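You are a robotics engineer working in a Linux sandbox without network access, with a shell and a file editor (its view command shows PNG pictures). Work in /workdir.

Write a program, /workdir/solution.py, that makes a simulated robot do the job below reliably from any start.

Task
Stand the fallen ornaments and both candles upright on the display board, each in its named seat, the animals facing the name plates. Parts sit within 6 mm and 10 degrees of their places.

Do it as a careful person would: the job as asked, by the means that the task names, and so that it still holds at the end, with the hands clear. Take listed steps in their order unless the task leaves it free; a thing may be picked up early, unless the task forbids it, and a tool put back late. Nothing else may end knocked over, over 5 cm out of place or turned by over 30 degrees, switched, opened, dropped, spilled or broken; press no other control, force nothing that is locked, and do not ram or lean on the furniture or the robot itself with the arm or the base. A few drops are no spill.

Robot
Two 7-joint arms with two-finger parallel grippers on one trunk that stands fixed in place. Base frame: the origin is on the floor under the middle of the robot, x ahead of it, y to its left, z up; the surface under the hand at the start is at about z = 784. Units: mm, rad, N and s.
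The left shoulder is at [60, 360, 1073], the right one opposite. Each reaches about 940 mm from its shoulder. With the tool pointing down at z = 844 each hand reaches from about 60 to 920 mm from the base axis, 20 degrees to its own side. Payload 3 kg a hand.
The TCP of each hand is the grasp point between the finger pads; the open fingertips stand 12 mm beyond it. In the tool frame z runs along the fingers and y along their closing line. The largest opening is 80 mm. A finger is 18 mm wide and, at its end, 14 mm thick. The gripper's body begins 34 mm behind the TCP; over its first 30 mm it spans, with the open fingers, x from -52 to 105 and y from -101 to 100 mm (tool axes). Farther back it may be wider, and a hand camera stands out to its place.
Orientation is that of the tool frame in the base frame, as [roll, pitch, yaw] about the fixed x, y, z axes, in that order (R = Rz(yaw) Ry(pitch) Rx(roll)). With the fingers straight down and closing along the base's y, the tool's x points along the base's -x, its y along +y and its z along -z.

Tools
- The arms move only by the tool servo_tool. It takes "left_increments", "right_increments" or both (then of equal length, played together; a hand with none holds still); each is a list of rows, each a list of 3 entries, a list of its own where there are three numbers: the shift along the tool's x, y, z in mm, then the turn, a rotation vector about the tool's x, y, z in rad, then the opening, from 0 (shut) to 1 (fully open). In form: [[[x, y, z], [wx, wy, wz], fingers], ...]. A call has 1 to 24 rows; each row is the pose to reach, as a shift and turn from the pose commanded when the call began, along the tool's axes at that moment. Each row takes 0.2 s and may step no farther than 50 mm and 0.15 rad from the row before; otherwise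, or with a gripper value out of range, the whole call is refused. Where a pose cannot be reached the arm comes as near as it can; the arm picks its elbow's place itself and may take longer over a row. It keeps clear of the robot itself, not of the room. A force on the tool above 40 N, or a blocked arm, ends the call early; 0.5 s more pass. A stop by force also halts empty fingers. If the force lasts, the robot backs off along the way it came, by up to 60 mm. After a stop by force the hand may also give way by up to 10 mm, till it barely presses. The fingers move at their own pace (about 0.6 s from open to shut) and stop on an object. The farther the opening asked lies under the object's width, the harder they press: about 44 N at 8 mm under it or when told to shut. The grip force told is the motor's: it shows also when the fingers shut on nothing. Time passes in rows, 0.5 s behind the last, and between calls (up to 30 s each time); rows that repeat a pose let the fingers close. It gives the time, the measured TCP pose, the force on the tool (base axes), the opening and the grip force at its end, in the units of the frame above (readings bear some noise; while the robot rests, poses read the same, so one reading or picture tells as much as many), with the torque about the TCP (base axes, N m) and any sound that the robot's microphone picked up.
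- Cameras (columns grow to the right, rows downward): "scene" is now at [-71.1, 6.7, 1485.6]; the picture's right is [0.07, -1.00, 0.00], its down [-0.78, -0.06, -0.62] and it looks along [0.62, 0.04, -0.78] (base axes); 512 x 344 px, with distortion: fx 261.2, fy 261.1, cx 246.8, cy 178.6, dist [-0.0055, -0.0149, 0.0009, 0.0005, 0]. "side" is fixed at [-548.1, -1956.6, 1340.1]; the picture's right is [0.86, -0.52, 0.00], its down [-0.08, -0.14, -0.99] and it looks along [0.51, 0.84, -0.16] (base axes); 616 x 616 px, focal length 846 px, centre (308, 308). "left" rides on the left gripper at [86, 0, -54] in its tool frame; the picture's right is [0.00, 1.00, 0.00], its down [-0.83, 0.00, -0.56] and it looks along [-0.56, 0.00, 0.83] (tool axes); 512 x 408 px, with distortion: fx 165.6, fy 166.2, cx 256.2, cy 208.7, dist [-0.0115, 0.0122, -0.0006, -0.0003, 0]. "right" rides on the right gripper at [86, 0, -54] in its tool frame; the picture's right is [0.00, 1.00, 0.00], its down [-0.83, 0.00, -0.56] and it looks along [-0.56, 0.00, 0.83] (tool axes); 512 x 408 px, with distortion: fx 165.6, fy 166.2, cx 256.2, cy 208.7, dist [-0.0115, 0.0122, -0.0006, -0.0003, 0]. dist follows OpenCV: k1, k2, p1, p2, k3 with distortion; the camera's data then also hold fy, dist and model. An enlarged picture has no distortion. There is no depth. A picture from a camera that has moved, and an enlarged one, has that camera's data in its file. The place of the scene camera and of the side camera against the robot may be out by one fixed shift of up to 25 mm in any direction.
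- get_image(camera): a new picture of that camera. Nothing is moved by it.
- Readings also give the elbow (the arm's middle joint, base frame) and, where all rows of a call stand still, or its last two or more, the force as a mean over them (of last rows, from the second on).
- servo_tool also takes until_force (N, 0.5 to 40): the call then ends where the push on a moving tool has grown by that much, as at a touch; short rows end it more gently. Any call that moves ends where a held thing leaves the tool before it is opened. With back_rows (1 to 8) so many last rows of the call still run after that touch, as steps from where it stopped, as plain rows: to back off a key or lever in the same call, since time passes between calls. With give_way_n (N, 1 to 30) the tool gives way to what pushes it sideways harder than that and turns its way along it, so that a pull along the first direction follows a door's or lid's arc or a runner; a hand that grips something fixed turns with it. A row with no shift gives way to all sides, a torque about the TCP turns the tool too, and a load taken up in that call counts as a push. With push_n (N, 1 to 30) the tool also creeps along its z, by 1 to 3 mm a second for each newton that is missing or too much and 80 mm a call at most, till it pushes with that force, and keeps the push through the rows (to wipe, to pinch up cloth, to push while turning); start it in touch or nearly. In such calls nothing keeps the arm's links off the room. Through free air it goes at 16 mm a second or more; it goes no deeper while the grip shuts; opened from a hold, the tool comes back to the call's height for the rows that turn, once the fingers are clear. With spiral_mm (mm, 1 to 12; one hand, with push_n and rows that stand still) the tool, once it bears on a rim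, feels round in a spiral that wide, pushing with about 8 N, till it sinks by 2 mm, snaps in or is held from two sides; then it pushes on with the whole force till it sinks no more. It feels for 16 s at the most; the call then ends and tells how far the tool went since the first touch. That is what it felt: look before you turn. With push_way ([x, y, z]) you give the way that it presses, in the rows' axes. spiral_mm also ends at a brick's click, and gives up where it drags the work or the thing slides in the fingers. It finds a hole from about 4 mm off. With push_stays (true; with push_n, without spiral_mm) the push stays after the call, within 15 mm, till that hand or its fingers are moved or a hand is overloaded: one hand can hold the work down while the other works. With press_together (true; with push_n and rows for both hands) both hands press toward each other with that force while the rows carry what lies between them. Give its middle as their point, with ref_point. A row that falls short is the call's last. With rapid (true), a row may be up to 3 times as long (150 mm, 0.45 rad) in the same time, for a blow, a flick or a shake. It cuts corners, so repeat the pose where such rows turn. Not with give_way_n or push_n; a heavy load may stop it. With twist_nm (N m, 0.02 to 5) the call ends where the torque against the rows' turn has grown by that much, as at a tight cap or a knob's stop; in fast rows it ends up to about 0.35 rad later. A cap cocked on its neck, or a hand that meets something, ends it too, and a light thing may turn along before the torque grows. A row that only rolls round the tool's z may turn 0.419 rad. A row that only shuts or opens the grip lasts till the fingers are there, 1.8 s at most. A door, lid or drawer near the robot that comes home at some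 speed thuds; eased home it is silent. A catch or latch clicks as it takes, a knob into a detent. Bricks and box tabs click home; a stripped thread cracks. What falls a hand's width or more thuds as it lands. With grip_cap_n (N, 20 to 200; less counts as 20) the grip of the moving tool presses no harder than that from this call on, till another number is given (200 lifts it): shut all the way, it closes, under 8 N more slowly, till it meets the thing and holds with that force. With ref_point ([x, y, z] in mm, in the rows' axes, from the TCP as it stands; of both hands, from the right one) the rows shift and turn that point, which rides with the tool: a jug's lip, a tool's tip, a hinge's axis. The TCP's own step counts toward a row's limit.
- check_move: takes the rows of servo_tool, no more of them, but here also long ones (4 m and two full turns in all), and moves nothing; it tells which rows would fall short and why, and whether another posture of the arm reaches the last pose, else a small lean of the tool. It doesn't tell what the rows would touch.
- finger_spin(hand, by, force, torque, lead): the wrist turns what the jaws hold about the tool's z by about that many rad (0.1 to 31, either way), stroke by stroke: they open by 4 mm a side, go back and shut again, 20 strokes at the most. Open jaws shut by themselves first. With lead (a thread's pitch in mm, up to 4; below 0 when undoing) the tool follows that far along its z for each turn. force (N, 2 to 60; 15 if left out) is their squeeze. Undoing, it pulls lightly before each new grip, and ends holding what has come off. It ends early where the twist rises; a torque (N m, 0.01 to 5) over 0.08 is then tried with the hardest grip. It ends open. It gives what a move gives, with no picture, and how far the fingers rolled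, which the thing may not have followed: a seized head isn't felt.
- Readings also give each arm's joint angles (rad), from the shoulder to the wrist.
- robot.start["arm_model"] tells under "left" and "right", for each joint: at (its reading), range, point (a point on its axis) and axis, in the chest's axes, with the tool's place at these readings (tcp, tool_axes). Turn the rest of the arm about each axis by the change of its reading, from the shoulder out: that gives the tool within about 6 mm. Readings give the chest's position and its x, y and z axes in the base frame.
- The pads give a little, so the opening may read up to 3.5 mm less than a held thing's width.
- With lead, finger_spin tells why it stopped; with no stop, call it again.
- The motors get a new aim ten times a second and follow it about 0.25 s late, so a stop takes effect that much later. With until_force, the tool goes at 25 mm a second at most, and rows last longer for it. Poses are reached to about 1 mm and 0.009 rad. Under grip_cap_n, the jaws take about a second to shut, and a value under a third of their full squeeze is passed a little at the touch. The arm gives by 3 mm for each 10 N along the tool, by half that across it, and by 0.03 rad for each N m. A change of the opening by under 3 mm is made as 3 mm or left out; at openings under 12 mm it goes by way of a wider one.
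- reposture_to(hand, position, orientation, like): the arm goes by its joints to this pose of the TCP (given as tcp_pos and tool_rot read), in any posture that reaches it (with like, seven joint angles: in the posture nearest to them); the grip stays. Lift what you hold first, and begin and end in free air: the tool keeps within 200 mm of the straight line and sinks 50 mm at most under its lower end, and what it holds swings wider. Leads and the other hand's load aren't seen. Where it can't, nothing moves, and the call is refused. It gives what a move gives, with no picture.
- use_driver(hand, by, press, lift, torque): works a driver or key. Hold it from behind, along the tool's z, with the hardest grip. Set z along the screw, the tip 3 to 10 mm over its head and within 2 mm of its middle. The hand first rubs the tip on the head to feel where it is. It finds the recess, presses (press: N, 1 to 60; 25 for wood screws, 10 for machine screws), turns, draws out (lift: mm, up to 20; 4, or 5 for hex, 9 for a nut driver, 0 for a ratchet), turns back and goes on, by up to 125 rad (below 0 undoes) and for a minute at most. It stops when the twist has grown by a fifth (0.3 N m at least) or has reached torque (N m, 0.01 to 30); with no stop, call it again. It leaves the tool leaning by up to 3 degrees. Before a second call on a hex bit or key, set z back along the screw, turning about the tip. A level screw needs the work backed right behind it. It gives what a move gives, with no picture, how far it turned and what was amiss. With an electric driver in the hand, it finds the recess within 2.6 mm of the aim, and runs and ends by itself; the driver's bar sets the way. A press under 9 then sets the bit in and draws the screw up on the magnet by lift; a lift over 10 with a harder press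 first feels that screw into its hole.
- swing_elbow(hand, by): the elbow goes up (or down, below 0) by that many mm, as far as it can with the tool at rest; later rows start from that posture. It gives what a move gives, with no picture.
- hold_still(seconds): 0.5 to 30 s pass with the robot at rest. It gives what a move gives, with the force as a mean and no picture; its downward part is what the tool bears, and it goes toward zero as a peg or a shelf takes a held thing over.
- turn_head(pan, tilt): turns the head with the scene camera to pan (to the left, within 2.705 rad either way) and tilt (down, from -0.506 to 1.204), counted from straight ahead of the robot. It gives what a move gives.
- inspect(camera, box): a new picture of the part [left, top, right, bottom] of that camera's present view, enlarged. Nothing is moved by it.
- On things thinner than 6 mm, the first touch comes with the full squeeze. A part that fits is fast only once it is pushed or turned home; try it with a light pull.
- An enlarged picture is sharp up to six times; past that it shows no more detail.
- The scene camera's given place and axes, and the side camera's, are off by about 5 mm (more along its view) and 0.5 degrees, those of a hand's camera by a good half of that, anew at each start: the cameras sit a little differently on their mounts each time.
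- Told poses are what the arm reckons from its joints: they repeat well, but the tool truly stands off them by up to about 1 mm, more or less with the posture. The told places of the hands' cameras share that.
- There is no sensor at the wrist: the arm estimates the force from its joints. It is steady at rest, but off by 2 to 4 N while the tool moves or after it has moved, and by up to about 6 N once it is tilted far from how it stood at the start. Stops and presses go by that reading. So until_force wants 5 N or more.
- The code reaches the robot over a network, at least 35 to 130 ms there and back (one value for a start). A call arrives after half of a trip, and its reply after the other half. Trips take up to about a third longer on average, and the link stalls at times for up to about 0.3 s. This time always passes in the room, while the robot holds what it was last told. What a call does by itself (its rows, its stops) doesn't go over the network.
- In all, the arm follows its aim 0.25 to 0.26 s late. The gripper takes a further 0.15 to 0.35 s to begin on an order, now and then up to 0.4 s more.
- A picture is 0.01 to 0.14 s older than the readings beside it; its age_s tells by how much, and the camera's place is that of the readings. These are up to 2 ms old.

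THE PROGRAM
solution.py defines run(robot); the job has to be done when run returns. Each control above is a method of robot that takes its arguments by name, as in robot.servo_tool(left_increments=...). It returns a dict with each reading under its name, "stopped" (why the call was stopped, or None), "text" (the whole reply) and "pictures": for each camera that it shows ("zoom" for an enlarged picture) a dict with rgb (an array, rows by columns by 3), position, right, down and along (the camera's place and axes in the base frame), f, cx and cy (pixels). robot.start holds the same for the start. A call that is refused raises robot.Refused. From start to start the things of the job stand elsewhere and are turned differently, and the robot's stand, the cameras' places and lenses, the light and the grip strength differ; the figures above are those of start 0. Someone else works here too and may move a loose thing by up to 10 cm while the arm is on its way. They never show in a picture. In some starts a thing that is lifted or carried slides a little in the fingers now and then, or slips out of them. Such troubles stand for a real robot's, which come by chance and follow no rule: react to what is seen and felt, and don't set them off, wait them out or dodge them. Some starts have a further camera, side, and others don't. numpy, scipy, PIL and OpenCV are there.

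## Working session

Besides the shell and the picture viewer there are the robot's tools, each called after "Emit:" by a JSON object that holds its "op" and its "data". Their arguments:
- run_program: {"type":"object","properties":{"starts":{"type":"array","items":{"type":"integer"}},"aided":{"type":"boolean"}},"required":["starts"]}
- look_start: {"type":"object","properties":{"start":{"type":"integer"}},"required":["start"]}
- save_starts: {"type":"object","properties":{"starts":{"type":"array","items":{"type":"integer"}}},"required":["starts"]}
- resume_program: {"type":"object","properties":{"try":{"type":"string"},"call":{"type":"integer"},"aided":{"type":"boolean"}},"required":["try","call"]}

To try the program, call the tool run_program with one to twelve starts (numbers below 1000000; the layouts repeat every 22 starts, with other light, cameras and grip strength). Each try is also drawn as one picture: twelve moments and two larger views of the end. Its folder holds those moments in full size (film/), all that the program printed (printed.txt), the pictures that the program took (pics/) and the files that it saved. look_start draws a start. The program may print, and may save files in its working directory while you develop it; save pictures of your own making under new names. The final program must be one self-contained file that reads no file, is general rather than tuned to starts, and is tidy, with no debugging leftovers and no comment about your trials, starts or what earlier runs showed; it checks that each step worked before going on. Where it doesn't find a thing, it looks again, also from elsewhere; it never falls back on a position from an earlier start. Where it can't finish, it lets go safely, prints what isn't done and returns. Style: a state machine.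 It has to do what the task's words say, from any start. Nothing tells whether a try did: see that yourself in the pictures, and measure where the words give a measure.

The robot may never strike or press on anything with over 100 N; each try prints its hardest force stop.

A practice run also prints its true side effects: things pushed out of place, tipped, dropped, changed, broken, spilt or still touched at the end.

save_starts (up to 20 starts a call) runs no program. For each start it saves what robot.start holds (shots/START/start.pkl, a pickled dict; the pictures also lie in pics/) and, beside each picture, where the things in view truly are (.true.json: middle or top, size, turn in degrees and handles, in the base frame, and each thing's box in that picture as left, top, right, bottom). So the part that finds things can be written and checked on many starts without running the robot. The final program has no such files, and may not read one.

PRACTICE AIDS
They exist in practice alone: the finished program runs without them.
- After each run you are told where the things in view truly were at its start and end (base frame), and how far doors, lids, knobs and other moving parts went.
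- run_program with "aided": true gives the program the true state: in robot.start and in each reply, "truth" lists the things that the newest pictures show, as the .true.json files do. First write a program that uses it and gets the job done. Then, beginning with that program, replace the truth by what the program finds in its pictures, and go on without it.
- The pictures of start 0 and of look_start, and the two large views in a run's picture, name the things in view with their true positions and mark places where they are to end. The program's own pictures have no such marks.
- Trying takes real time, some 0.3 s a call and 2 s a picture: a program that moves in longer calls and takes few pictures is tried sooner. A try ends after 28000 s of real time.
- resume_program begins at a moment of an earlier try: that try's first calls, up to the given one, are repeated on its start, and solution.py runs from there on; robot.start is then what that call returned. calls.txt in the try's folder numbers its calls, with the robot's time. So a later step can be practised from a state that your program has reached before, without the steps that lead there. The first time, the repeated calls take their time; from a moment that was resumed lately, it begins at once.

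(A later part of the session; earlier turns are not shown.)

```bash
cd /workdir; python3 - <<'E'
s=open('src/40_hand.py').read()
a=s.index("        tools = self.arm.outline(np.array([start, goal]))[0]\n        raised")
b=s.index("            checked = set()")
s=s[:a]+'''        for count, spread in ((50, 0.05), (120, 0.25), (240, 0.6)):
            nodes = np.vstack([start, goal, self.detours(start, goal, count, spread)])
            gaps = self.gap(nodes, obstacles, self.width, load)
            usable = (gaps > margin + 3) | (np.arange(len(nodes)) < 2)
            nodes, toll = nodes[usable], np.maximum(0, 50 - gaps[usable]) / 100
            height = self.arm.outline(nodes)[0][:, 2, 3]
            toll += (height - height.min()) / (250 if self.load else 1000)
            length = cdist(*[nodes * (1.5, 1.5, 1, 1.2, 0.7, 0.7, 0.4)] * 2) + 0.2 + (toll[:, None] + toll[None]) / 2
'''+s[b:]
s=s.replace("            for _ in range(120):\n","            for _ in range(3 * count):\n")
s=s.replace('''    def find_way(self''','''    def detours(self, start, goal, count, spread):
        """Postures that put the tool above or beside its straight way."""
        mix = np.clip(self.random.uniform(-0.2, 1.2, (count, 1)), 0, 1)
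        joints = start + (goal - start) * mix + self.random.normal(0, spread, (count, 7))
        tools = self.arm.outline(np.vstack([start, goal, joints]))[0]
        offsets = self.random.uniform((-200, -120, 0), (80, 120, 300), (count, 3)) * self.random.random((count, 1)) ** 0.7
        tools[2:, :3, 3] = tools[0, :3, 3] + (tools[1, :3, 3] - tools[0, :3, 3]) * mix + offsets
        joints, found = self.arm.refine(tools[2:], joints, 12, False)
        return joints[found]

    def find_way(self''')
open('src/40_hand.py','w').write(s)
E
cat src/*.py dev/minicell.py dev/fake.py dev/e4.py > /tmp/t.py; cat >> /tmp/t.py <<'E'
import time; t=time.time(); r=FakeRobot(0); run(r); print(r.trace,time.time()-t)
E
python3 /tmp/t.py | tail -14; cat src/*.py dev/minicell.py dev/e4.py > solution.py
```

```text
go right [352.  14. 959.] 0.41 [ 0.49  0.1   0.05  2.47  1.39  1.26 -0.97]
   dq 0.0
go left [ 399.  104. 1013.] 0.31 [ 0.31 -0.2   0.    2.56  1.06  1.19 -0.07]
   dq 0.0
50 False [0. 0.] [0. 0.] [0.0, 0.0, 0.0]
30 False [0. 0.] [0. 0.] [0.0, 0.0, 0.0]
15 False [0. 0.] [0. 0.] [0.0, 0.0, 0.0]
5 False [0. 0.] [0. 0.] [0.0, 0.0, 0.0]
0 False [0. 0.] [0. 0.] [0.0, 0.0, 0.0]
-3 False [0. 0.] [0. 0.] [0.0, 0.0, 0.0]
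-6 False [0. 0.] [0. 0.] [0.0, 0.0, 0.0]
-9 False [0. 0.] [0. 0.] [0.0, 0.0, 0.0]
-12 False [0. 0.] [0. 0.] [0.0, 0.0, 0.0]
[('right', array([352.,  14., 959.])), ('left', array([ 337.,  432., 1093.])), ('left', array([ 338.,  175., 1100.])), ('left', array([ 399.,  104., 1013.]))] 1.4371087551116943
```

Emit:
{"op": "run_program", "data": {"starts": [0], "aided": true}}

```text
start 0: the program ran to its end; ended at 21 s after 18 calls; force stops 0; side effects: none; picture: runs/009_start0/film.png
truly, at the start (base frame, mm): room spray bottle middle [678.0, 117.0, 806.0], turned -84.0 degrees; toy panda middle [678.0, 1.0, 807.0], turned -1.0 degrees; toy rhino middle [680.0, -116.0, 809.0], turned -170.0 degrees; gold candle middle [834.0, 128.0, 809.0], turned -79.0 degrees; gold candle middle [795.0, -38.0, 815.0], turned -87.0 degrees; toy lion middle [674.0, 228.0, 803.0], turned 7.0 degrees; toy tiger middle [858.0, -136.0, 801.0], turned 158.0 degrees; artificial flower pot middle [763.0, -325.0, 877.0], turned -104.0 degrees; lighter trigger middle [472.0, 793.0, 794.0], slid to -0.0 (shut 0.0, open 7.0); gas lighter middle [475.0, 762.0, 794.0], turned -90.0 degrees; candle snuffer middle [537.0, 608.0, 802.0], turned -88.0 degrees; display board middle [518.0, -35.0, 792.0], turned -90.0 degrees; sponge middle [615.0, 760.0, 800.0]
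truly, at the end (base frame, mm): room spray bottle middle [678.0, 117.0, 806.0], turned -84.0 degrees; toy panda middle [678.0, 1.0, 807.0], turned -1.0 degrees; toy rhino middle [680.0, -116.0, 809.0], turned -170.0 degrees; gold candle middle [834.0, 128.0, 809.0], turned -79.0 degrees; gold candle middle [795.0, -38.0, 815.0], turned -87.0 degrees; toy lion middle [674.0, 228.0, 803.0], turned 7.0 degrees; toy tiger middle [858.0, -136.0, 801.0], turned 158.0 degrees; artificial flower pot middle [763.0, -325.0, 877.0], turned -104.0 degrees; display board middle [518.0, -35.0, 792.0], turned -90.0 degrees; flat tray middle [677.0, 56.0, 788.0], turned -89.0 degrees
truly, parts that move: lighter trigger slides from 0 (shut) to 7 (open) mm: -0 at the start, -0 to -0 on the way, -0 at the end; small spray bottle trigger turns from 0 (shut) to 20 (open) degrees: -0 at the start, -0 to -0 on the way, -0 at the end; air freshener lid turns from 0 (shut) to 92 (open) degrees: -0 at the start, -0 to -0 on the way, -0 at the end
5.246124668061885 [[-1.    0.    0.    0.  ]
 [ 0.   -0.34  0.94 -6.26]
 [ 0.    0.94  0.34 33.19]
 [ 0.    0.    0.    1.  ]] [[-0.77  0.   -0.64 28.18]
 [ 0.    1.    0.    0.  ]
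 [ 0.64  0.   -0.77 39.98]
 [ 0.    0.    0.    1.  ]]
15 0.23101402054126174 0.17908290156676596 334.3460106556791
go right [352.  14. 959.] 0.41 [ 0.49  0.1   0.05  2.47  1.39  1.26 -0.97]
   dq 0.04
go left [ 399.  104. 1013.] 0.31 [ 0.31 -0.2   0.    2.56  1.06  1.19 -0.07]
   dq 0.01
50 False [0.65 0.4 ] [0.28 0.34] [-0.6, 0.6, 1.2]
30 False [0.7  0.37] [0.37 0.34] [-0.5, 3.1, -0.8]
15 False [0.34 0.31] [0.37 0.34] [-0.9, 1.2, -1.1]
5 False [0.3  0.26] [0.38 0.34] [-0.7, 1.8, -0.2]
0 False [0.59 0.2 ] [0.38 0.34] [0.9, 2.5, -1.2]
-3 False [0.79 0.53] [0.47 0.34] [-0.2, 1.9, -2.4]
-6 False [1.18 0.42] [0.38 0.34] [-1.6, 1.6, -1.3]
-9 False [1.61 0.26] [0.37 0.34] [0.3, 0.8, -1.4]
-12 False [1.36 0.39] [0.49 0.34] [-1.0, 1.9, -1.0]
```

```bash
cd /workdir; ls runs/009_start0/pics runs/009_start0/film; python3 - <<'E'
import sys,glob,cv2; sys.path.insert(0,'tools')
from grid import grid
f=sorted(glob.glob('runs/009_start0/pics/*.png'))[-3:]+sorted(glob.glob('runs/009_start0/film/*'))[-2:]; print(f)
grid([cv2.imread(x) for x in f],3,'viz/m.png',560)
E
```

```text
runs/009_start0/film:
00_0s.png
01_0s.png
02_6s.png
03_6s.png
04_11s.png
05_11s.png
06_11s.png
07_11s.png
08_17s.png
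09_17s.png
10_21s.png
11_21s.png

runs/009_start0/pics:
000_left.json
000_left.png
000_right.json
000_right.png
000_scene.json
000_scene.png
000_side.json
000_side.png
009_scene.json
009_scene.png
016_zoom.json
016_zoom.png
017_left.json
017_left.png
['runs/009_start0/pics/009_scene.png', 'runs/009_start0/pics/016_zoom.png', 'runs/009_start0/pics/017_left.png', 'runs/009_start0/film/10_21s.png', 'runs/009_start0/film/11_21s.png']
```

View /workdir/viz/m.png

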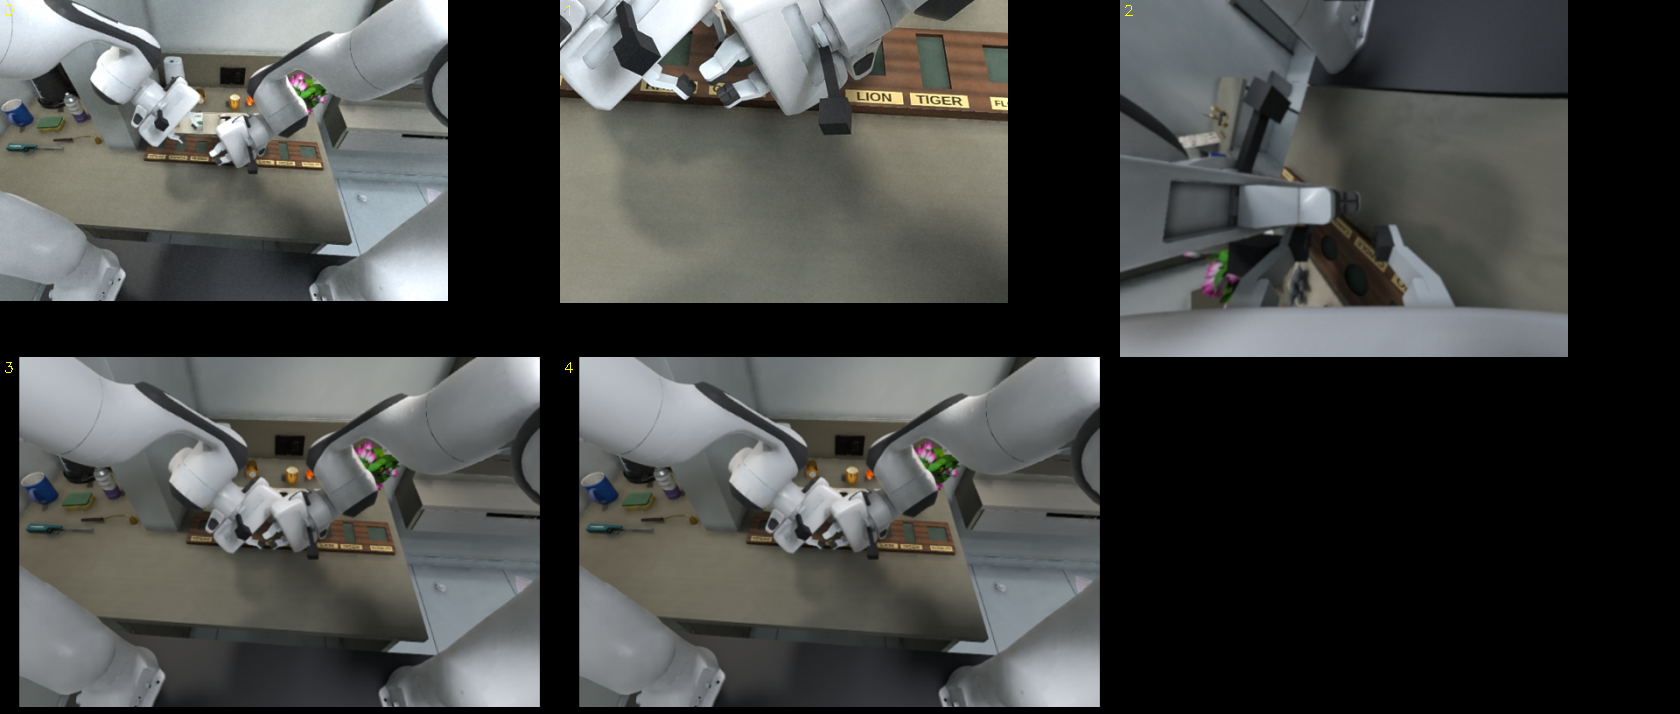

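```bash
cd /workdir; cat > /tmp/c.py <<'E'
import sys,json; sys.path.insert(0,'tools')
from cam import *
ims=[]
for n in range(0,40):
    s=pickle.load(open(f'shots/{n}/start.pkl','rb')); th=json.load(open(f'shots/{n}/pics/000_scene.true.json'))['things']; by=[t for t in th if 'board' in t['name']][0]['centre'][1]
    o=[]
    for cam,O,na,nb in (('scene',[280,by-150,784],12,30),('left',[s['left_tcp_pos'][0]-40,s['left_tcp_pos'][1]-100,784],8,20),('right',[330,by-330,784],8,20)):
        im=rect(s['pictures'][cam],O,[1,0,0],[0,1,0],na,nb,10)[:,:,::-1].reshape(-1,3); m=np.median(im,0)+1.; o+=[m[1],np.log(m[0]/m[1])*100,np.log(m[2]/m[1])*100]
    if n<16: print(n,np.round(o).astype(int),s['head pan, tilt'])
    ims.append(s['pictures']['scene']['rgb'][40:260,120:440,::-1])
grid(ims[:30],6,'viz/m.png',320)
E
python3 /tmp/c.py
```

```text
0 [123   1 -12  97   2 -12   1   0   0] [0.072, 0.901]
1 [107   1 -12 104   6 -17  65   0 -10] [0.138, 0.881]
2 [108   0 -13 107   2 -13  92   4 -15] [0.166, 0.864]
3 [ 98  -3  -7 117   2 -14  85  -1 -11] [0.171, 0.881]
4 [100  -1 -13 120   3 -14  77   3 -12] [0.117, 0.887]
5 [ 93   2 -14 106   6 -13  63   3 -14] [0.045, 0.99]
6 [106   2 -11  89   4 -13  75   0 -11] [0.108, 0.895]
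7 [ 98   5 -14  99  -3 -13   1   0   0] [0.134, 0.881]
8 [106   6 -14 102   8 -16   1   0   0] [0.122, 0.887]
9 [102  -3 -10 110   0 -11  56   2  -8] [0.112, 0.902]
10 [110   5 -15 117   4 -15  86   2 -10] [0.101, 0.88]
11 [ 90   5 -16  97   4 -16  66   6 -10] [0.127, 0.906]
12 [ 85   1 -12  92   4 -20   1   0   0] [0.021, 0.93]
13 [ 74   9 -19  62  27 -26   1   0   0] [0.024, 0.935]
14 [102   5 -13 103   1 -11  60  -5  -7] [0.106, 0.915]
15 [107   5 -15 102   5 -16   1   0   0] [0.166, 0.885]Traceback (most recent call last):
  File "/tmp/c.py", line 5, in <module>
    s=pickle.load(open(f'shots/{n}/start.pkl','rb')); th=json.load(open(f'shots/{n}/pics/000_scene.true.json'))['things']; by=[t for t in th if 'board' in t['name']][0]['centre'][1]
                                                                                                                              ~~~~~~~~~~~~~~~~~~~~~~~~~~~~~~~~~~~~~~~^^^
IndexError: list index out of range
```

View /workdir/viz/m.png

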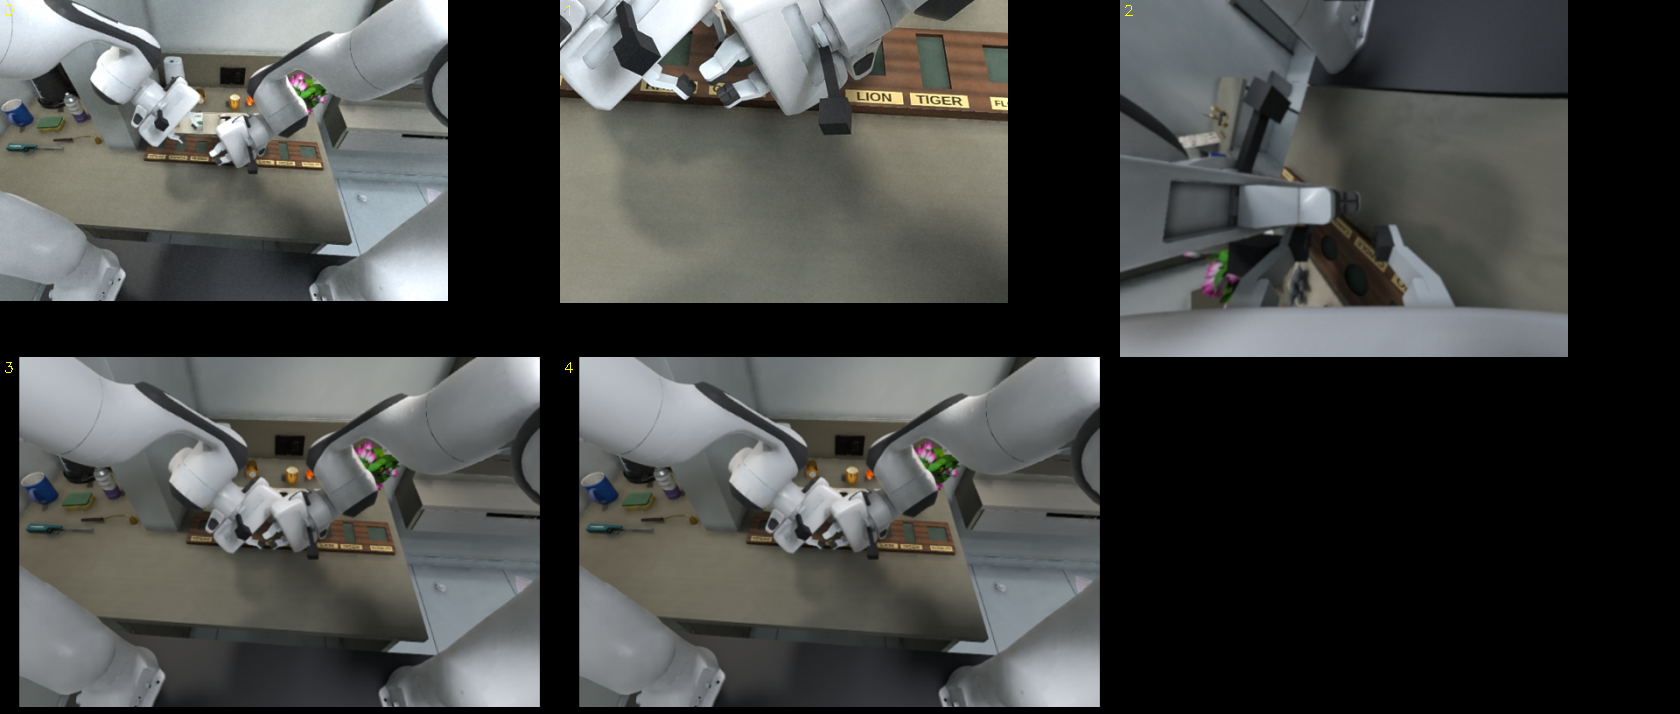

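```bash
cd /workdir; cat > /tmp/c.py <<'E'
import sys,json; sys.path.insert(0,'tools')
from cam import *
ims=[];BY={}
for n in range(0,40):
    s=pickle.load(open(f'shots/{n}/start.pkl','rb'))
    th=sum([json.load(open(f))['things'] for f in __import__('glob').glob(f'shots/{n}/pics/*.true.json')],[]); b=[t for t in th if 'board' in t['name']]
    if b: BY[n%22]=b[0]['centre'][1]
    else: print('no board',n)
    ims.append(s['pictures']['scene']['rgb'][30:250,110:450,::-1])
print(BY); grid(ims[:24],6,'viz/m.png',320)
E
python3 /tmp/c.py && echo ok
```

```text
no board 32
{0: -35.0, 1: 65.0, 2: 65.0, 3: 65.0, 4: 65.0, 5: 65.0, 6: 65.0, 7: 65.0, 8: 65.0, 9: 65.0, 10: 65.0, 11: 65.0, 12: -85.0, 13: -85.0, 14: 65.0, 15: 65.0, 16: 65.0, 17: 65.0, 18: 15.0, 19: 115.0, 20: -85.0, 21: 65.0}
ok
```

View /workdir/viz/m.png

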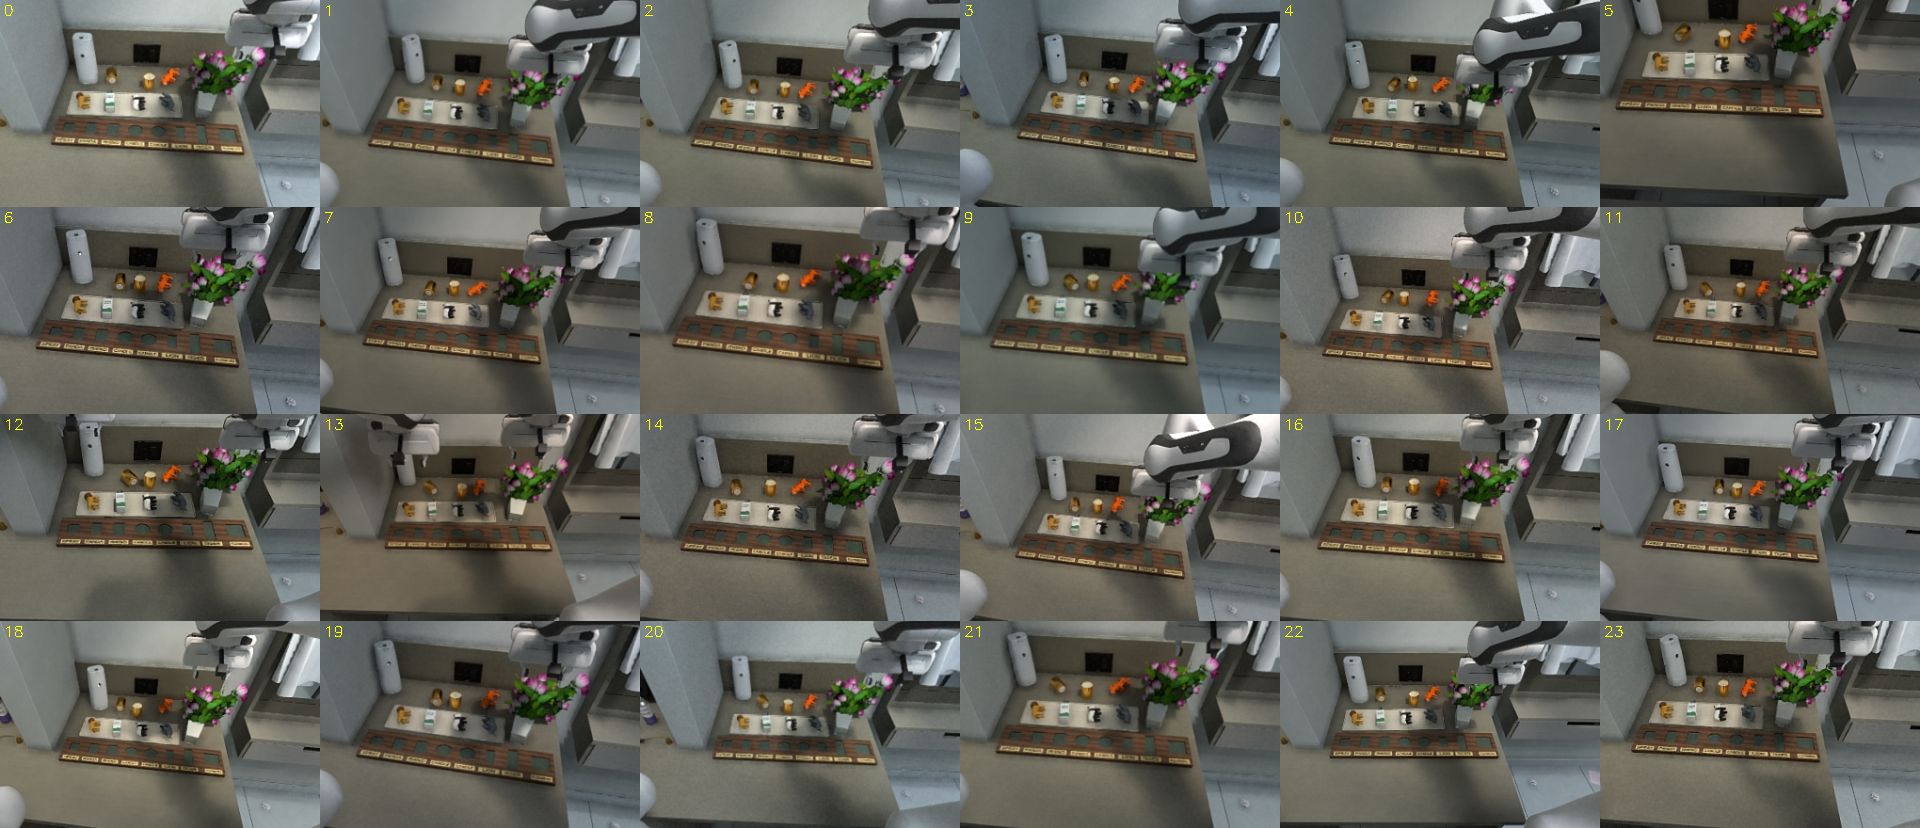

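```bash
cd /workdir; python3 - <<'E'
s=open('src/10_geometry.py').read()
s=s.replace('''    def corners(self):
        return [apply(frame, list(itertools.product(*zip(low, high)))) for frame, low, high in self.boxes]
''','''    def cut(self, eye, points, grow):
        """Whether a box, grown a little, lies between the eye and each point."""
        start = (eye @ self.axes - self.offset).reshape(self.half.shape)
        way = ((points - eye) @ self.axes).reshape((-1,) + self.half.shape)
        way[way == 0] = 1e-9
        middle, spread = -start / way, (self.half + grow) / np.abs(way)
        enter, leave = (middle - spread).max(2), (middle + spread).min(2)
        return ((enter < leave) & (enter > 0) & (enter < 1.02)).any(1)
''')
s=s.replace('''def hanging(''','''def looking(eye, target):
    """A frame at the eye whose z points at the target."""
    sight = unit(target - eye)
    return tool_pose(eye, sight, np.eye(3)[np.abs(sight).argmin()])


def hanging(''')
open('src/10_geometry.py','w').write(s)
s=open('src/30_arm.py').read()
s=s.replace("        self.in_view = Boxes(fingers + palm).corners()\n","        self.in_view = Boxes(fingers + palm)\n")
open('src/30_arm.py','w').write(s)
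s=open('src/35_shapes.py').read()
s=s.replace('''    def lowest(self, frame):''','''    def silhouettes(self, local, count):
        """Each part's silhouette for an eye that sees the thing at this pose: corners and supporting lines."""
        angles = np.arange(count) * 2 * math.pi / count
        ways = np.column_stack([np.cos(angles), np.sin(angles)])
        centres, radii = apply(local, self.spheres[:, :3]), self.spheres[:, 3:]
        along, depth = centres[:, :2] @ ways.T, centres[:, 2:]
        reach = (along * depth + radii * np.sqrt(along ** 2 + depth ** 2 - radii ** 2)) / (depth ** 2 - radii ** 2)
        ends = np.cumsum([0] + [len(spheres) for _, spheres in self.parts])
        outermost = np.array([first + reach[first:end].argmax(0) for first, end in zip(ends, ends[1:])])
        lines = reach[outermost, np.arange(count)]
        normals = unit(np.dstack([np.broadcast_to(ways, lines.shape + (2,)), -lines]))
        return centres[outermost] + normals * radii[outermost], lines, ways

    def outline(self, frame, eye, spacing=1.5):
        """Points on the outline as seen from the eye, their outward normals and the part that each belongs to."""
        sight = looking(eye, apply(frame, self.centre))
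        corners, lines, ways = self.silhouettes(inverse(sight) @ frame, 48)
        sides = (np.roll(corners, -1, 1) - corners).reshape(-1, 3)
        normals = np.cross(sides, unit(corners.reshape(-1, 3)))
        lengths = np.linalg.norm(normals, axis=1)
        ends = np.cumsum(lengths)
        stations = np.arange(spacing / 2, ends[-1], spacing)
        side = np.searchsorted(ends, stations)
        points = corners.reshape(-1, 3)[side] + sides[side] * (1 - (ends[side] - stations) / lengths[side])[:, None]
        part = side // len(ways)
        outside = (((points[:, :2] / points[:, 2:]) @ ways.T)[:, None] - lines).max(2) * points[:, 2:]
        outside[np.arange(len(points)), part] = 1
        free = outside.min(1) > 0.05
        return apply(sight, points[free]), unit(normals[side[free]]) @ sight[:3, :3].T, part[free]

    def lowest(self, frame):''')
open('src/35_shapes.py','w').write(s)
E
cat > src/50_camera.py <<'E'


# ------------------------------------------------------------------- cameras

def camera_frame(picture):
    axes = np.array([picture["right"], picture["down"], picture["along"]]).T
    return pose(Rotation.from_matrix(axes).as_matrix(), picture["position"])


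class View:
    """An undistorted picture, with the parts of the robot that stood in its way."""

    def __init__(self, camera, picture, boxes, balls):
        self.camera, self.boxes, self.balls = camera, Boxes(boxes), balls
        self.told = camera_frame(picture)
        self.focal, self.middle = picture["f"], np.array([picture["cx"], picture["cy"]]) - 0.5
        self.size = np.array(picture["rgb"].shape[1::-1])
        red, green, blue = np.log(cv2.GaussianBlur(picture["rgb"].astype(np.float32), (0, 0), 0.8) + 10).transpose(2, 0, 1)
        self.tones = np.dstack([(red + green + blue) / 3, red - green, blue - green])

    @property
    def frame(self):
        return self.told @ self.camera.error

    @property
    def eye(self):
        return self.frame[:3, 3]

    def pixels(self, points):
        seen = apply(inverse(self.frame), points.reshape(-1, 3))
        pixels = seen[:, :2] / np.maximum(seen[:, 2:], 1e-3) * self.focal + self.middle
        return pixels.reshape(points.shape[:-1] + (2,))

    def inside(self, points):
        pixels = self.pixels(points)
        return ((pixels > 1) & (pixels < self.size - 2)).all(-1)

    def sample(self, image, points):
        """The image's values at a grid of points (rows, columns, 3)."""
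        pixels = np.clip(self.pixels(points), -9, 9999).astype(np.float32)
        return cv2.remap(image, pixels[..., 0], pixels[..., 1], cv2.INTER_LINEAR, borderMode=cv2.BORDER_REPLICATE)

    def sees(self, points, screens=()):
        """Which points are in the picture and hidden neither by the robot nor by the given balls."""
        flat, eye = points.reshape(-1, 3), self.eye
        balls = np.vstack([self.balls, *screens])
        centres, ranges = balls[:, :3] - eye, np.linalg.norm(flat - eye, axis=1, keepdims=True)
        along = ((flat - eye) / ranges) @ centres.T
        covered = ((centres ** 2).sum(1) - along ** 2 < (balls[:, 3] + 1) ** 2) & (along > 0) & (along < ranges)
        return (self.inside(flat) & ~covered.any(1) & ~self.boxes.cut(eye, flat, 1.5)).reshape(points.shape[:-1])

    def edges(self, points, normals, reach, signed=None):
        """How far along each normal the nearest clear edge lies, and how clear it is (0 to 1).

        Without 'signed' any change of tone counts; with it, only a rise of that mix of the tones.
        """
        pixel = np.linalg.norm(points - self.eye, axis=1).mean() / self.focal
        step = max(0.2, pixel / 2)
        count = math.ceil(reach / step) + 4
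        offsets = np.arange(-count, count + 1) * step
        rays = points[:, None] + normals[:, None] * offsets[:, None]
        slopes = ndimage.gaussian_filter1d(self.sample(self.tones, rays), 2, axis=1, order=1) * 5
        if signed is None:
            strength = np.linalg.norm(slopes * (1, 2.5, 2), axis=2)
        else:
            strength = np.maximum(np.einsum("nsk,nk->ns", slopes, signed), 0)
        best = (strength * np.exp(-0.5 * (offsets / reach) ** 2))[:, 4:-4].argmax(1) + 4
        before, peak, after = (strength[np.arange(len(points)), best + k] for k in (-1, 0, 1))
        found = offsets[best] + step * np.clip(0.5 * (before - after) / np.minimum(before - 2 * peak + after, -1e-9), -1, 1)
        usable = self.inside(rays[:, [0, -1]]).all(1) & (np.abs(found) < reach)
        return found, np.minimum(peak / 0.15, 1) * usable


class Camera:
    """The head's camera or a hand's, with the error of its mount as far as that is known."""

    def __init__(self, cell, name):
        self.cell, self.name, self.hand = cell, name, cell.hands.get(name)
        self.error = np.eye(4)
        self.adopt(cell.robot.start["pictures"][name])

    def adopt(self, picture):
        self.mount = inverse(self.hand.tool) @ camera_frame(picture) if self.hand else camera_frame(picture)
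        self.focal, self.middle = picture["f"], np.array([picture["cx"], picture["cy"]])
        self.size = np.array(picture["rgb"].shape[1::-1])

    @property
    def frame(self):
        return (self.hand.tool @ self.mount if self.hand else self.mount) @ self.error

    def look(self, balls=None):
        """An enlarged picture of the given balls, or the whole picture."""
        low, high = np.zeros(2), self.size
        if balls is not None:
            balls = move_balls(inverse(self.frame), np.array(balls, float).reshape(-1, 4))
            rim = (balls[:, None, :3] + balls[:, None, 3:] * np.vstack([np.eye(3), -np.eye(3)])).reshape(-1, 3)
            pixels = np.clip(rim[:, :2] / np.maximum(rim[:, 2:], 5) * self.focal + self.middle, 0, self.size)
            half = self.size * max(1 / 12, (np.ptp(pixels, axis=0) / self.size).max() / 2)
            middle = np.clip((pixels.min(0) + pixels.max(0)) / 2, half, self.size - half)
            low, high = middle - half, middle + half
        reply = self.cell.call("inspect", camera=self.name, box=[int(round(edge)) for edge in (*low, *high)])
        boxes, balls = [], []
        for hand in self.cell.hands.values():
            gripper = Gripper.at(hand.width)
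            boxes += (gripper.in_view if hand is self.hand else gripper.boxes).moved(hand.tool)
            balls += hand.solid(gripper=False)[1]
        return View(self, reply["pictures"]["zoom"], boxes, np.vstack(balls))


def sensitivity(frame, points, normals):
    """How far each point moves along its normal for a small twist in the given frame."""
    normals = normals @ frame[:3, :3]
    return np.hstack([normals, np.cross(apply(inverse(frame), points), normals)])


def robust(offsets, clearness, reach, worth):
    """Weights for the edges of one picture, which together count as so many independent ones."""
    weights = clearness / (1 + (offsets / (0.35 * reach)) ** 2)
    return np.sqrt(weights * min(1.0, worth / max(weights.sum(), 1e-9)))
E
cat > src/52_board.py <<'E'


# --------------------------------------------------------- finding the board

WOOD_RISES, LIGHT_FALLS = np.array([0, 2.0, 0]), np.array([-0.6, 0, 0])


def border(centre, half, is_round=False):
    """Points on the border of a rectangle or circle of the board, with their outward normals."""
    if is_round:
        angles = np.arange(40) * math.pi / 20
        normals = np.column_stack([np.cos(angles), np.sin(angles), 0 * angles])
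        return centre + normals * half[0], normals
    sides = [(normal, along * t) for normal, along in ((X, Y), (-X, Y), (Y, X), (-Y, X)) for t in np.linspace(-0.75, 0.75, 10)]
    normals, spread = np.array(sides).transpose(1, 0, 2)
    return centre + (normals + spread) * (*half, 0), normals


def board_edges(board, eye, seats=SEATS):
    """Borders of the name plates and of the felt that shows in the seats: points, normals and kinds of edge."""
    points, normals, kinds = [], [], []
    for seat in seats:
        rim, outward = border(seat.centre, seat.half, seat.round)
        wall_shows = ((apply(inverse(board), eye) - rim) * outward).sum(1) < 0
        plate, around = border(np.array([PLATE_X, seat.centre[1], 0]), PLATE_HALF)
        points += [rim - np.outer(wall_shows, Z * POCKET_DEPTH), plate]
        normals += [outward, around]
        kinds += [WOOD_RISES] * len(rim) + [LIGHT_FALLS] * len(plate)
    points, normals = apply(board, np.vstack(points)), np.vstack(normals) @ board[:3, :3].T
    return points, unit(np.cross(np.cross(Z, normals), eye - points)), np.array(kinds)


def match_board(view, near, reach, yaws, cell_size):
    """The board's frame where its drawing fits the picture best, and the correlation there."""
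    def grid(half):
        x, y = np.meshgrid(*[np.arange(-n, n + 1) * cell_size for n in (half // cell_size)], indexing="ij")
        return np.dstack([x, y, 0 * x])

    drawn = grid(BOARD_HALF + 14)
    drawing = np.zeros(drawn.shape[:2] + (2,), np.float32)
    drawing[(np.abs(drawn[..., :2]) < BOARD_HALF).all(2)] = (0.4, 0.2)
    for seat in SEATS:
        offset = (drawn - seat.centre)[..., :2] / seat.half
        drawing[np.linalg.norm(offset, 2 if seat.round else np.inf, axis=2) < 1] = (-0.2, 0)
        drawing[(np.abs(drawn[..., :2] - (PLATE_X, seat.centre[1])) < PLATE_HALF).all(2)] = (0.1, 0.35)
    ground, best = grid(BOARD_HALF + 14 + reach), (-1, None)
    for yaw in yaws:
        frame = near @ pose(turn(Z, yaw))
        points = apply(frame, ground.reshape(-1, 3)).reshape(ground.shape)
        seen = view.inside(points).astype(np.float32)
        tones = view.sample(view.tones, points)
        tones = np.dstack([tones[..., 1], -tones[..., 2] - 0.1]) * seen[..., None]
        product, energy, drawn_energy = (cv2.matchTemplate(a, b, cv2.TM_CCORR) for a, b in (
            (tones, drawing), ((tones ** 2).sum(2), np.ones_like(drawing[..., 0])), (seen, (drawing ** 2).sum(2))))
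        scores = product / np.sqrt(np.abs(energy * drawn_energy) + 0.01 * (drawing ** 2).sum() ** 2)
        row, column = np.unravel_index(scores.argmax(), scores.shape)
        if scores.max() > best[0]:
            best = scores.max(), frame @ pose(None, ground[row, column] - drawn[0, 0])
    return best[1], best[0]


def calibrate(board, views, board_play, camera_play, screens=()):
    """Fits the board's frame and the cameras' errors to the edges in all views.

    A play says how far (mm, then rad) each is expected to be off. Returns the board and the share of edges met.
    """
    cameras = list(dict.fromkeys(view.camera for view in views))
    before = [camera.error for camera in cameras]
    plays = np.concatenate([board_play] + [camera_play] * len(cameras) + [(0.4,) * 3 + (0.001,) * 3] * len(views))
    first, change = board, np.zeros(len(plays))
    for reach in (8, 5, 3, 2, 2, 1.5):
        rows, wanted, met = [np.diag(1 / plays)], [-change / plays], []
        for number, view in enumerate(views):
            points, normals, kinds = board_edges(board, view.eye)
            seen = view.sees(points, screens)
            if seen.sum() < 20:
                continue
            points, normals = points[seen], normals[seen]
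            offsets, clearness = view.edges(points, normals, reach, kinds[seen])
            row = np.zeros((len(points), len(plays)))
            row[:, :6] = sensitivity(board, points, normals)
            own = 6 * (1 + len(cameras) + number)
            for column in (6 + 6 * cameras.index(view.camera), own):
                row[:, column:column + 6] = -sensitivity(view.frame, points, normals)
            offsets -= row[:, own:own + 6] @ change[own:own + 6]
            weights = robust(offsets, clearness, reach, 80) / 0.3
            rows.append(row * weights[:, None])
            wanted.append(offsets * weights)
            met.append((clearness > 0.5) & (np.abs(offsets) < 1))
        change += np.linalg.lstsq(np.vstack(rows), np.concatenate(wanted), rcond=None)[0]
        board = first @ twist(change[:6])
        for camera, error, part in zip(cameras, before, change[6:].reshape(-1, 6)):
            camera.error = error @ twist(part)
    return board, np.concatenate(met).mean() if met else 0.0
E
cat > dev/offline.py <<'E'
import pickle,sys,time,json,glob
sys.path.insert(0,'/workdir/tools')
from grid import grid
np.set_printoptions(precision=2,suppress=True,linewidth=200)
class OffCam:
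    def __init__(s,name): s.name=name; s.error=np.eye(4); s.hand=name in HANDS
def old_views(run,cams):
    out=[]
    for p in pickle.load(open(f'/workdir/runs/{run}/shots.pkl','rb')):
        if p['cam'] not in cams: continue
        boxes=[]
        for h,T,w in (('left',p['TL'],p['wl']),('right',p['TR'],p['wr'])): boxes+=(Gripper.at(w).in_view if h==p['cam'] else Gripper.at(w).boxes).moved(T)
        v=View(cams[p['cam']],p,boxes,np.vstack([move_balls(T,WRIST_BALLS) for T in (p['TL'],p['TR'])])); v.tag=p['tag']; v.rgb=p['rgb']; out.append(v)
    return out
def draw(v,pts,size=320,zoom=True,cols=None):
    uv=v.pixels(pts)
    if not len(uv): return np.zeros((size,size,3),np.uint8)
    c=(uv.min(0)+uv.max(0))/2; k=size/(np.ptp(uv,axis=0).max()*1.3)
    if not zoom: c=v.size/2; k=size/v.size.max()
    M=np.array([[k,0,size/2-k*c[0]],[0,k,size/2-k*c[1]]])
    im=cv2.warpAffine(v.rgb[:,:,::-1].copy(),M,(size,size),flags=cv2.INTER_CUBIC); im=cv2.convertScaleAbs(im,alpha=110/max(im.mean(),50))
    for i,u in enumerate(uv@M[:,:2].T+M[:,2]): cv2.circle(im,tuple((u*8).astype(int)),5,(255,0,255) if cols is None or cols[i] else (0,255,0),-1,cv2.LINE_AA,3)
    return im
def six(T): return np.r_[T[:3,3],Rotation.from_matrix(T[:3,:3]).as_euler('xyz',degrees=True)]
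E
cat > tools/run.sh <<'E'
#!/bin/bash
# usage: tools/run.sh script.py args : runs the script after all modules and the offline helpers
f=$1; shift; cat /workdir/src/*.py /workdir/dev/offline.py /workdir/dev/fake.py $f > /tmp/all_$$.py; OMP_NUM_THREADS=1 OPENBLAS_NUM_THREADS=1 python3 /tmp/all_$$.py "$@"
E
chmod +x tools/run.sh; cat > /tmp/a.py <<'E'
cams={n:OffCam(n) for n in('left','right','scene')}
V=[v for v in old_views('006_start0',cams) if v.tag=='board']; H=[v for v in V if v.camera.hand]
near=pose(None,(540,-60,801))
for v in H[::2]:
    t=time.time(); B,s=match_board(v,near,48,(-2,0,2),3); print(six(B),round(s,2),round(time.time()-t,2))
t=time.time(); B,met=calibrate(B,H,np.array([30,30,3,.002,.002,.05]),np.array([4,4,4,.007,.007,.007])); print(six(B),met,time.time()-t,[six(cams[n].error) for n in HANDS])
for n in list(range(0,22,2))+[13,32]:
    s=pickle.load(open(f'shots/{n}/start.pkl','rb')); p=s['pictures']['scene']; v=View(OffCam('scene'),p,Gripper.at(80).boxes.moved(np.eye(4)),np.zeros((1,4)))
    t=time.time(); B,sc=match_board(v,pose(None,(550,0,801)),300,range(-24,25,3),5); print(n,six(B),round(sc,2),round(time.time()-t,2))
E
tools/run.sh /tmp/a.py
```

```text
[516. -36. 801.   0.   0.   0.] 0.86 0.03
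[516. -33. 801.   0.   0.   0.] 0.83 0.02
[516. -36. 801.   0.   0.   0.] 0.85 0.02
[516. -33. 801.   0.   0.   0.] 0.85 0.03
[516. -36. 801.   0.   0.   0.] 0.89 0.02
[517.94 -34.84 800.95   0.08  -0.48   0.02] 0.9691390041493776 0.23058009147644043 [array([ 1.54, -0.08,  0.06,  0.07, -0.02,  0.32]), array([ 2.07,  2.67, -3.3 ,  0.16, -0.15,  0.26])]
0 [500. -15. 801.   0.   0.   0.] 0.87 0.12
2 [505.  70. 801.   0.   0.   0.] 0.85 0.12
4 [500.  45. 801.   0.   0.   0.] 0.85 0.11
6 [500.  45. 801.   0.   0.   0.] 0.86 0.12
8 [515.  60. 801.   0.   0.   0.] 0.84 0.12
10 [485.  75. 801.   0.   0.   0.] 0.84 0.12
12 [535. -75. 801.   0.   0.   0.] 0.85 0.11
14 [505.  50. 801.   0.   0.   0.] 0.85 0.12
16 [510.  55. 801.   0.   0.   0.] 0.84 0.12
18 [510.  30. 801.   0.   0.   0.] 0.84 0.12
20 [535. -75. 801.   0.   0.   0.] 0.86 0.12
13 [520. -60. 801.   0.   0.   0.] 0.82 0.11
32 [515.  95. 801.   0.   0.   0.] 0.85 0.11
```

```bash
cd /workdir; cat > /tmp/a.py <<'E'
cams={n:OffCam(n) for n in('left','right','scene')}
V=old_views('006_start0',cams)+old_views('007_start0',cams); H=[v for v in V if v.tag=='board' and v.camera.hand]
B,met=calibrate(pose(None,(518,-35,801)),H,np.array([30,30,3,.0002,.0002,.05]),np.array([4,4,4,.007,.007,.007])); print(six(B),[six(cams[n].error) for n in HANDS])
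B2,met=calibrate(B,[v for v in V if v.camera.name=='scene'][:2],np.array([.01]*3+[1e-5]*3),np.array([15,15,15,.01,.01,.01])); print(six(cams['scene'].error),met)
S,P=pickle.load(open('tools/shapes1.pkl','rb')); sx={'lion':7.4,'panda':13.2,'rhino':12.5,'tiger':3.8}; P['flowers']=P.pop('pot')
P={n:[T@pose(None,(-sx.get(n,0),0,0)) for T in Ts] for n,Ts in P.items()}; pickle.dump((P,{n:c.error for n,c in cams.items()}),open('tools/poses0.pkl','wb'))
st={}
for v in V:
    med=np.median(v.tones[...,0])
    def add(k,t): st.setdefault(k,[]).append(np.percentile(t-[med,0,0],[15,50,85],axis=0))
    for n,Ts in P.items():
        for T in Ts:
            s=SHAPES[n]; c=apply(T,s.centre)
            if not v.inside(c) or not (n in v.tag or (n=='flowers' and v.tag=='pot')): continue
            sight=looking(v.eye,c); cor,_,_=s.silhouettes(inverse(sight)@T,24); lab=np.zeros(v.size[::-1],np.uint8)
            for k in np.argsort(-cor[...,2].mean(1)): cv2.fillConvexPoly(lab,v.pixels(apply(sight,cor[k])).astype(np.int32),int(k+1))
            for col in set(p[0] for p in s.parts):
                m=ndimage.binary_erosion(np.isin(lab,[k+1 for k,p in enumerate(s.parts) if p[0]==col]),iterations=4)
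                if m.sum()>50: add(n+' '+col,v.tones[m])
            ring=ndimage.binary_dilation(lab>0,iterations=30)&~ndimage.binary_dilation(lab>0,iterations=5); add('around '+n,v.tones[ring])
    if v.tag=='board':
        for k,pts in (('felt',[s.centre+(a,b,-6) for s in SEATS for a in(-8,0,8) for b in(-6,0,6)]),('wood',[(x,y,0) for x in(-35,58) for y in range(-300,300,20)]),('plate',[(PLATE_X+a,s.centre[1]+b,0) for s in SEATS for a in(-7,7) for b in(-32,32)]),('table',[(-110,y,-17) for y in range(-300,300,20)])):
            p=apply(B,pts); p=p[v.sees(p)]
            if len(p)>5: add(k,v.sample(v.tones,p[None])[0])
for k,a in st.items():
    a=np.array(a); print('%-16s'%k,len(a),'lum',np.median(a[:,:,0],0),'red',np.median(a[:,:,1],0),'blue',np.median(a[:,:,2],0),'spread',a[:,1].std(0))
E
tools/run.sh /tmp/a.py
```

```text
[517.84 -34.89 800.85   0.01  -0.02   0.06] [array([ 1.59, -0.01,  0.08,  0.08, -0.03,  0.27]), array([ 2.19,  3.09, -3.39,  0.23, -0.16,  0.21])]
[ 37.37  27.53 -14.74   1.76  -2.38  -0.33] 0.04924242424242424
felt             13 lum [-0.76 -0.38 -0.18] red [-0.25 -0.21 -0.17] blue [-0.15 -0.12 -0.09] spread [0.1  0.04 0.02]
wood             13 lum [-0.52 -0.17 -0.03] red [0.17 0.2  0.25] blue [-0.22 -0.17 -0.13] spread [0.11 0.07 0.03]
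plate            13 lum [0.42 0.56 0.59] red [0.07 0.08 0.09] blue [-0.34 -0.31 -0.28] spread [0.34 0.04 0.05]
table            13 lum [-0.02  0.16  0.25] red [-0.01  0.01  0.02] blue [-0.11 -0.1  -0.08] spread [0.07 0.01 0.01]
lion brown       3 lum [-1.16 -0.97 -0.77] red [0.36 0.43 0.46] blue [-0.57 -0.45 -0.38] spread [0.09 0.01 0.01]
lion ochre       3 lum [-0.62 -0.37 -0.21] red [0.24 0.27 0.28] blue [-0.87 -0.82 -0.64] spread [0.12 0.   0.01]
around lion      3 lum [-0.58  0.02  0.21] red [0.   0.01 0.03] blue [-0.09 -0.06 -0.05] spread [0.12 0.   0.01]
spray green      3 lum [-0.51 -0.42  0.32] red [-0.48 -0.36 -0.03] blue [-0.28 -0.23  0.  ] spread [0.1  0.04 0.02]
spray white      3 lum [-0.16  0.18  0.32] red [-0.06 -0.04 -0.03] blue [-0.02  0.01  0.01] spread [0.05 0.01 0.  ]
spray grey       3 lum [-0.64 -0.54 -0.43] red [-0.06 -0.05 -0.  ] blue [-0.06 -0.01  0.01] spread [0.14 0.01 0.  ]
around spray     3 lum [-0.9  -0.06  0.15] red [-0.02  0.01  0.02] blue [-0.08 -0.07 -0.06] spread [0.2 0.  0. ]
panda white      2 lum [0.01 0.17 0.24] red [-0.05 -0.04 -0.02] blue [-0.05 -0.02 -0.02] spread [0.03 0.   0.  ]
panda black      2 lum [-1.34 -1.19 -0.84] red [-0.05 -0.03  0.01] blue [-0.06 -0.02  0.01] spread [0.07 0.01 0.  ]
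around panda     2 lum [-0.45 -0.03  0.32] red [-0.03 -0.    0.02] blue [-0.1  -0.08 -0.07] spread [0.09 0.01 0.01]
rhino slate      3 lum [-0.64 -0.39 -0.25] red [-0.1  -0.09 -0.06] blue [0.03 0.05 0.06] spread [0.07 0.01 0.01]
around rhino     3 lum [-0.24  0.03  0.38] red [-0.02 -0.01  0.03] blue [-0.1  -0.08 -0.07] spread [0.09 0.01 0.  ]
tiger orange     5 lum [-0.43 -0.17  0.26] red [0.66 0.81 0.85] blue [-2.15 -1.46 -0.69] spread [0.07 0.55 0.24]
around tiger     5 lum [-0.36 -0.01  0.26] red [0.02 0.04 0.06] blue [-0.15 -0.13 -0.12] spread [0.17 0.25 0.31]
flowers white    8 lum [-0.25  0.47  0.8 ] red [-0.05 -0.03 -0.03] blue [-0.08 -0.04 -0.03] spread [0.27 0.   0.  ]
around flowers   8 lum [-1.19 -0.37  0.2 ] red [-0.44 -0.    0.02] blue [-0.75 -0.12 -0.09] spread [0.36 0.02 0.01]
candle gold      4 lum [-0.44 -0.14  0.41] red [0.02 0.27 0.32] blue [-1.   -0.78 -0.14] spread [0.15 0.04 0.14]
around candle    4 lum [-0.39  0.01  0.16] red [0.01 0.02 0.03] blue [-0.15 -0.13 -0.11] spread [0.18 0.01 0.01]
```

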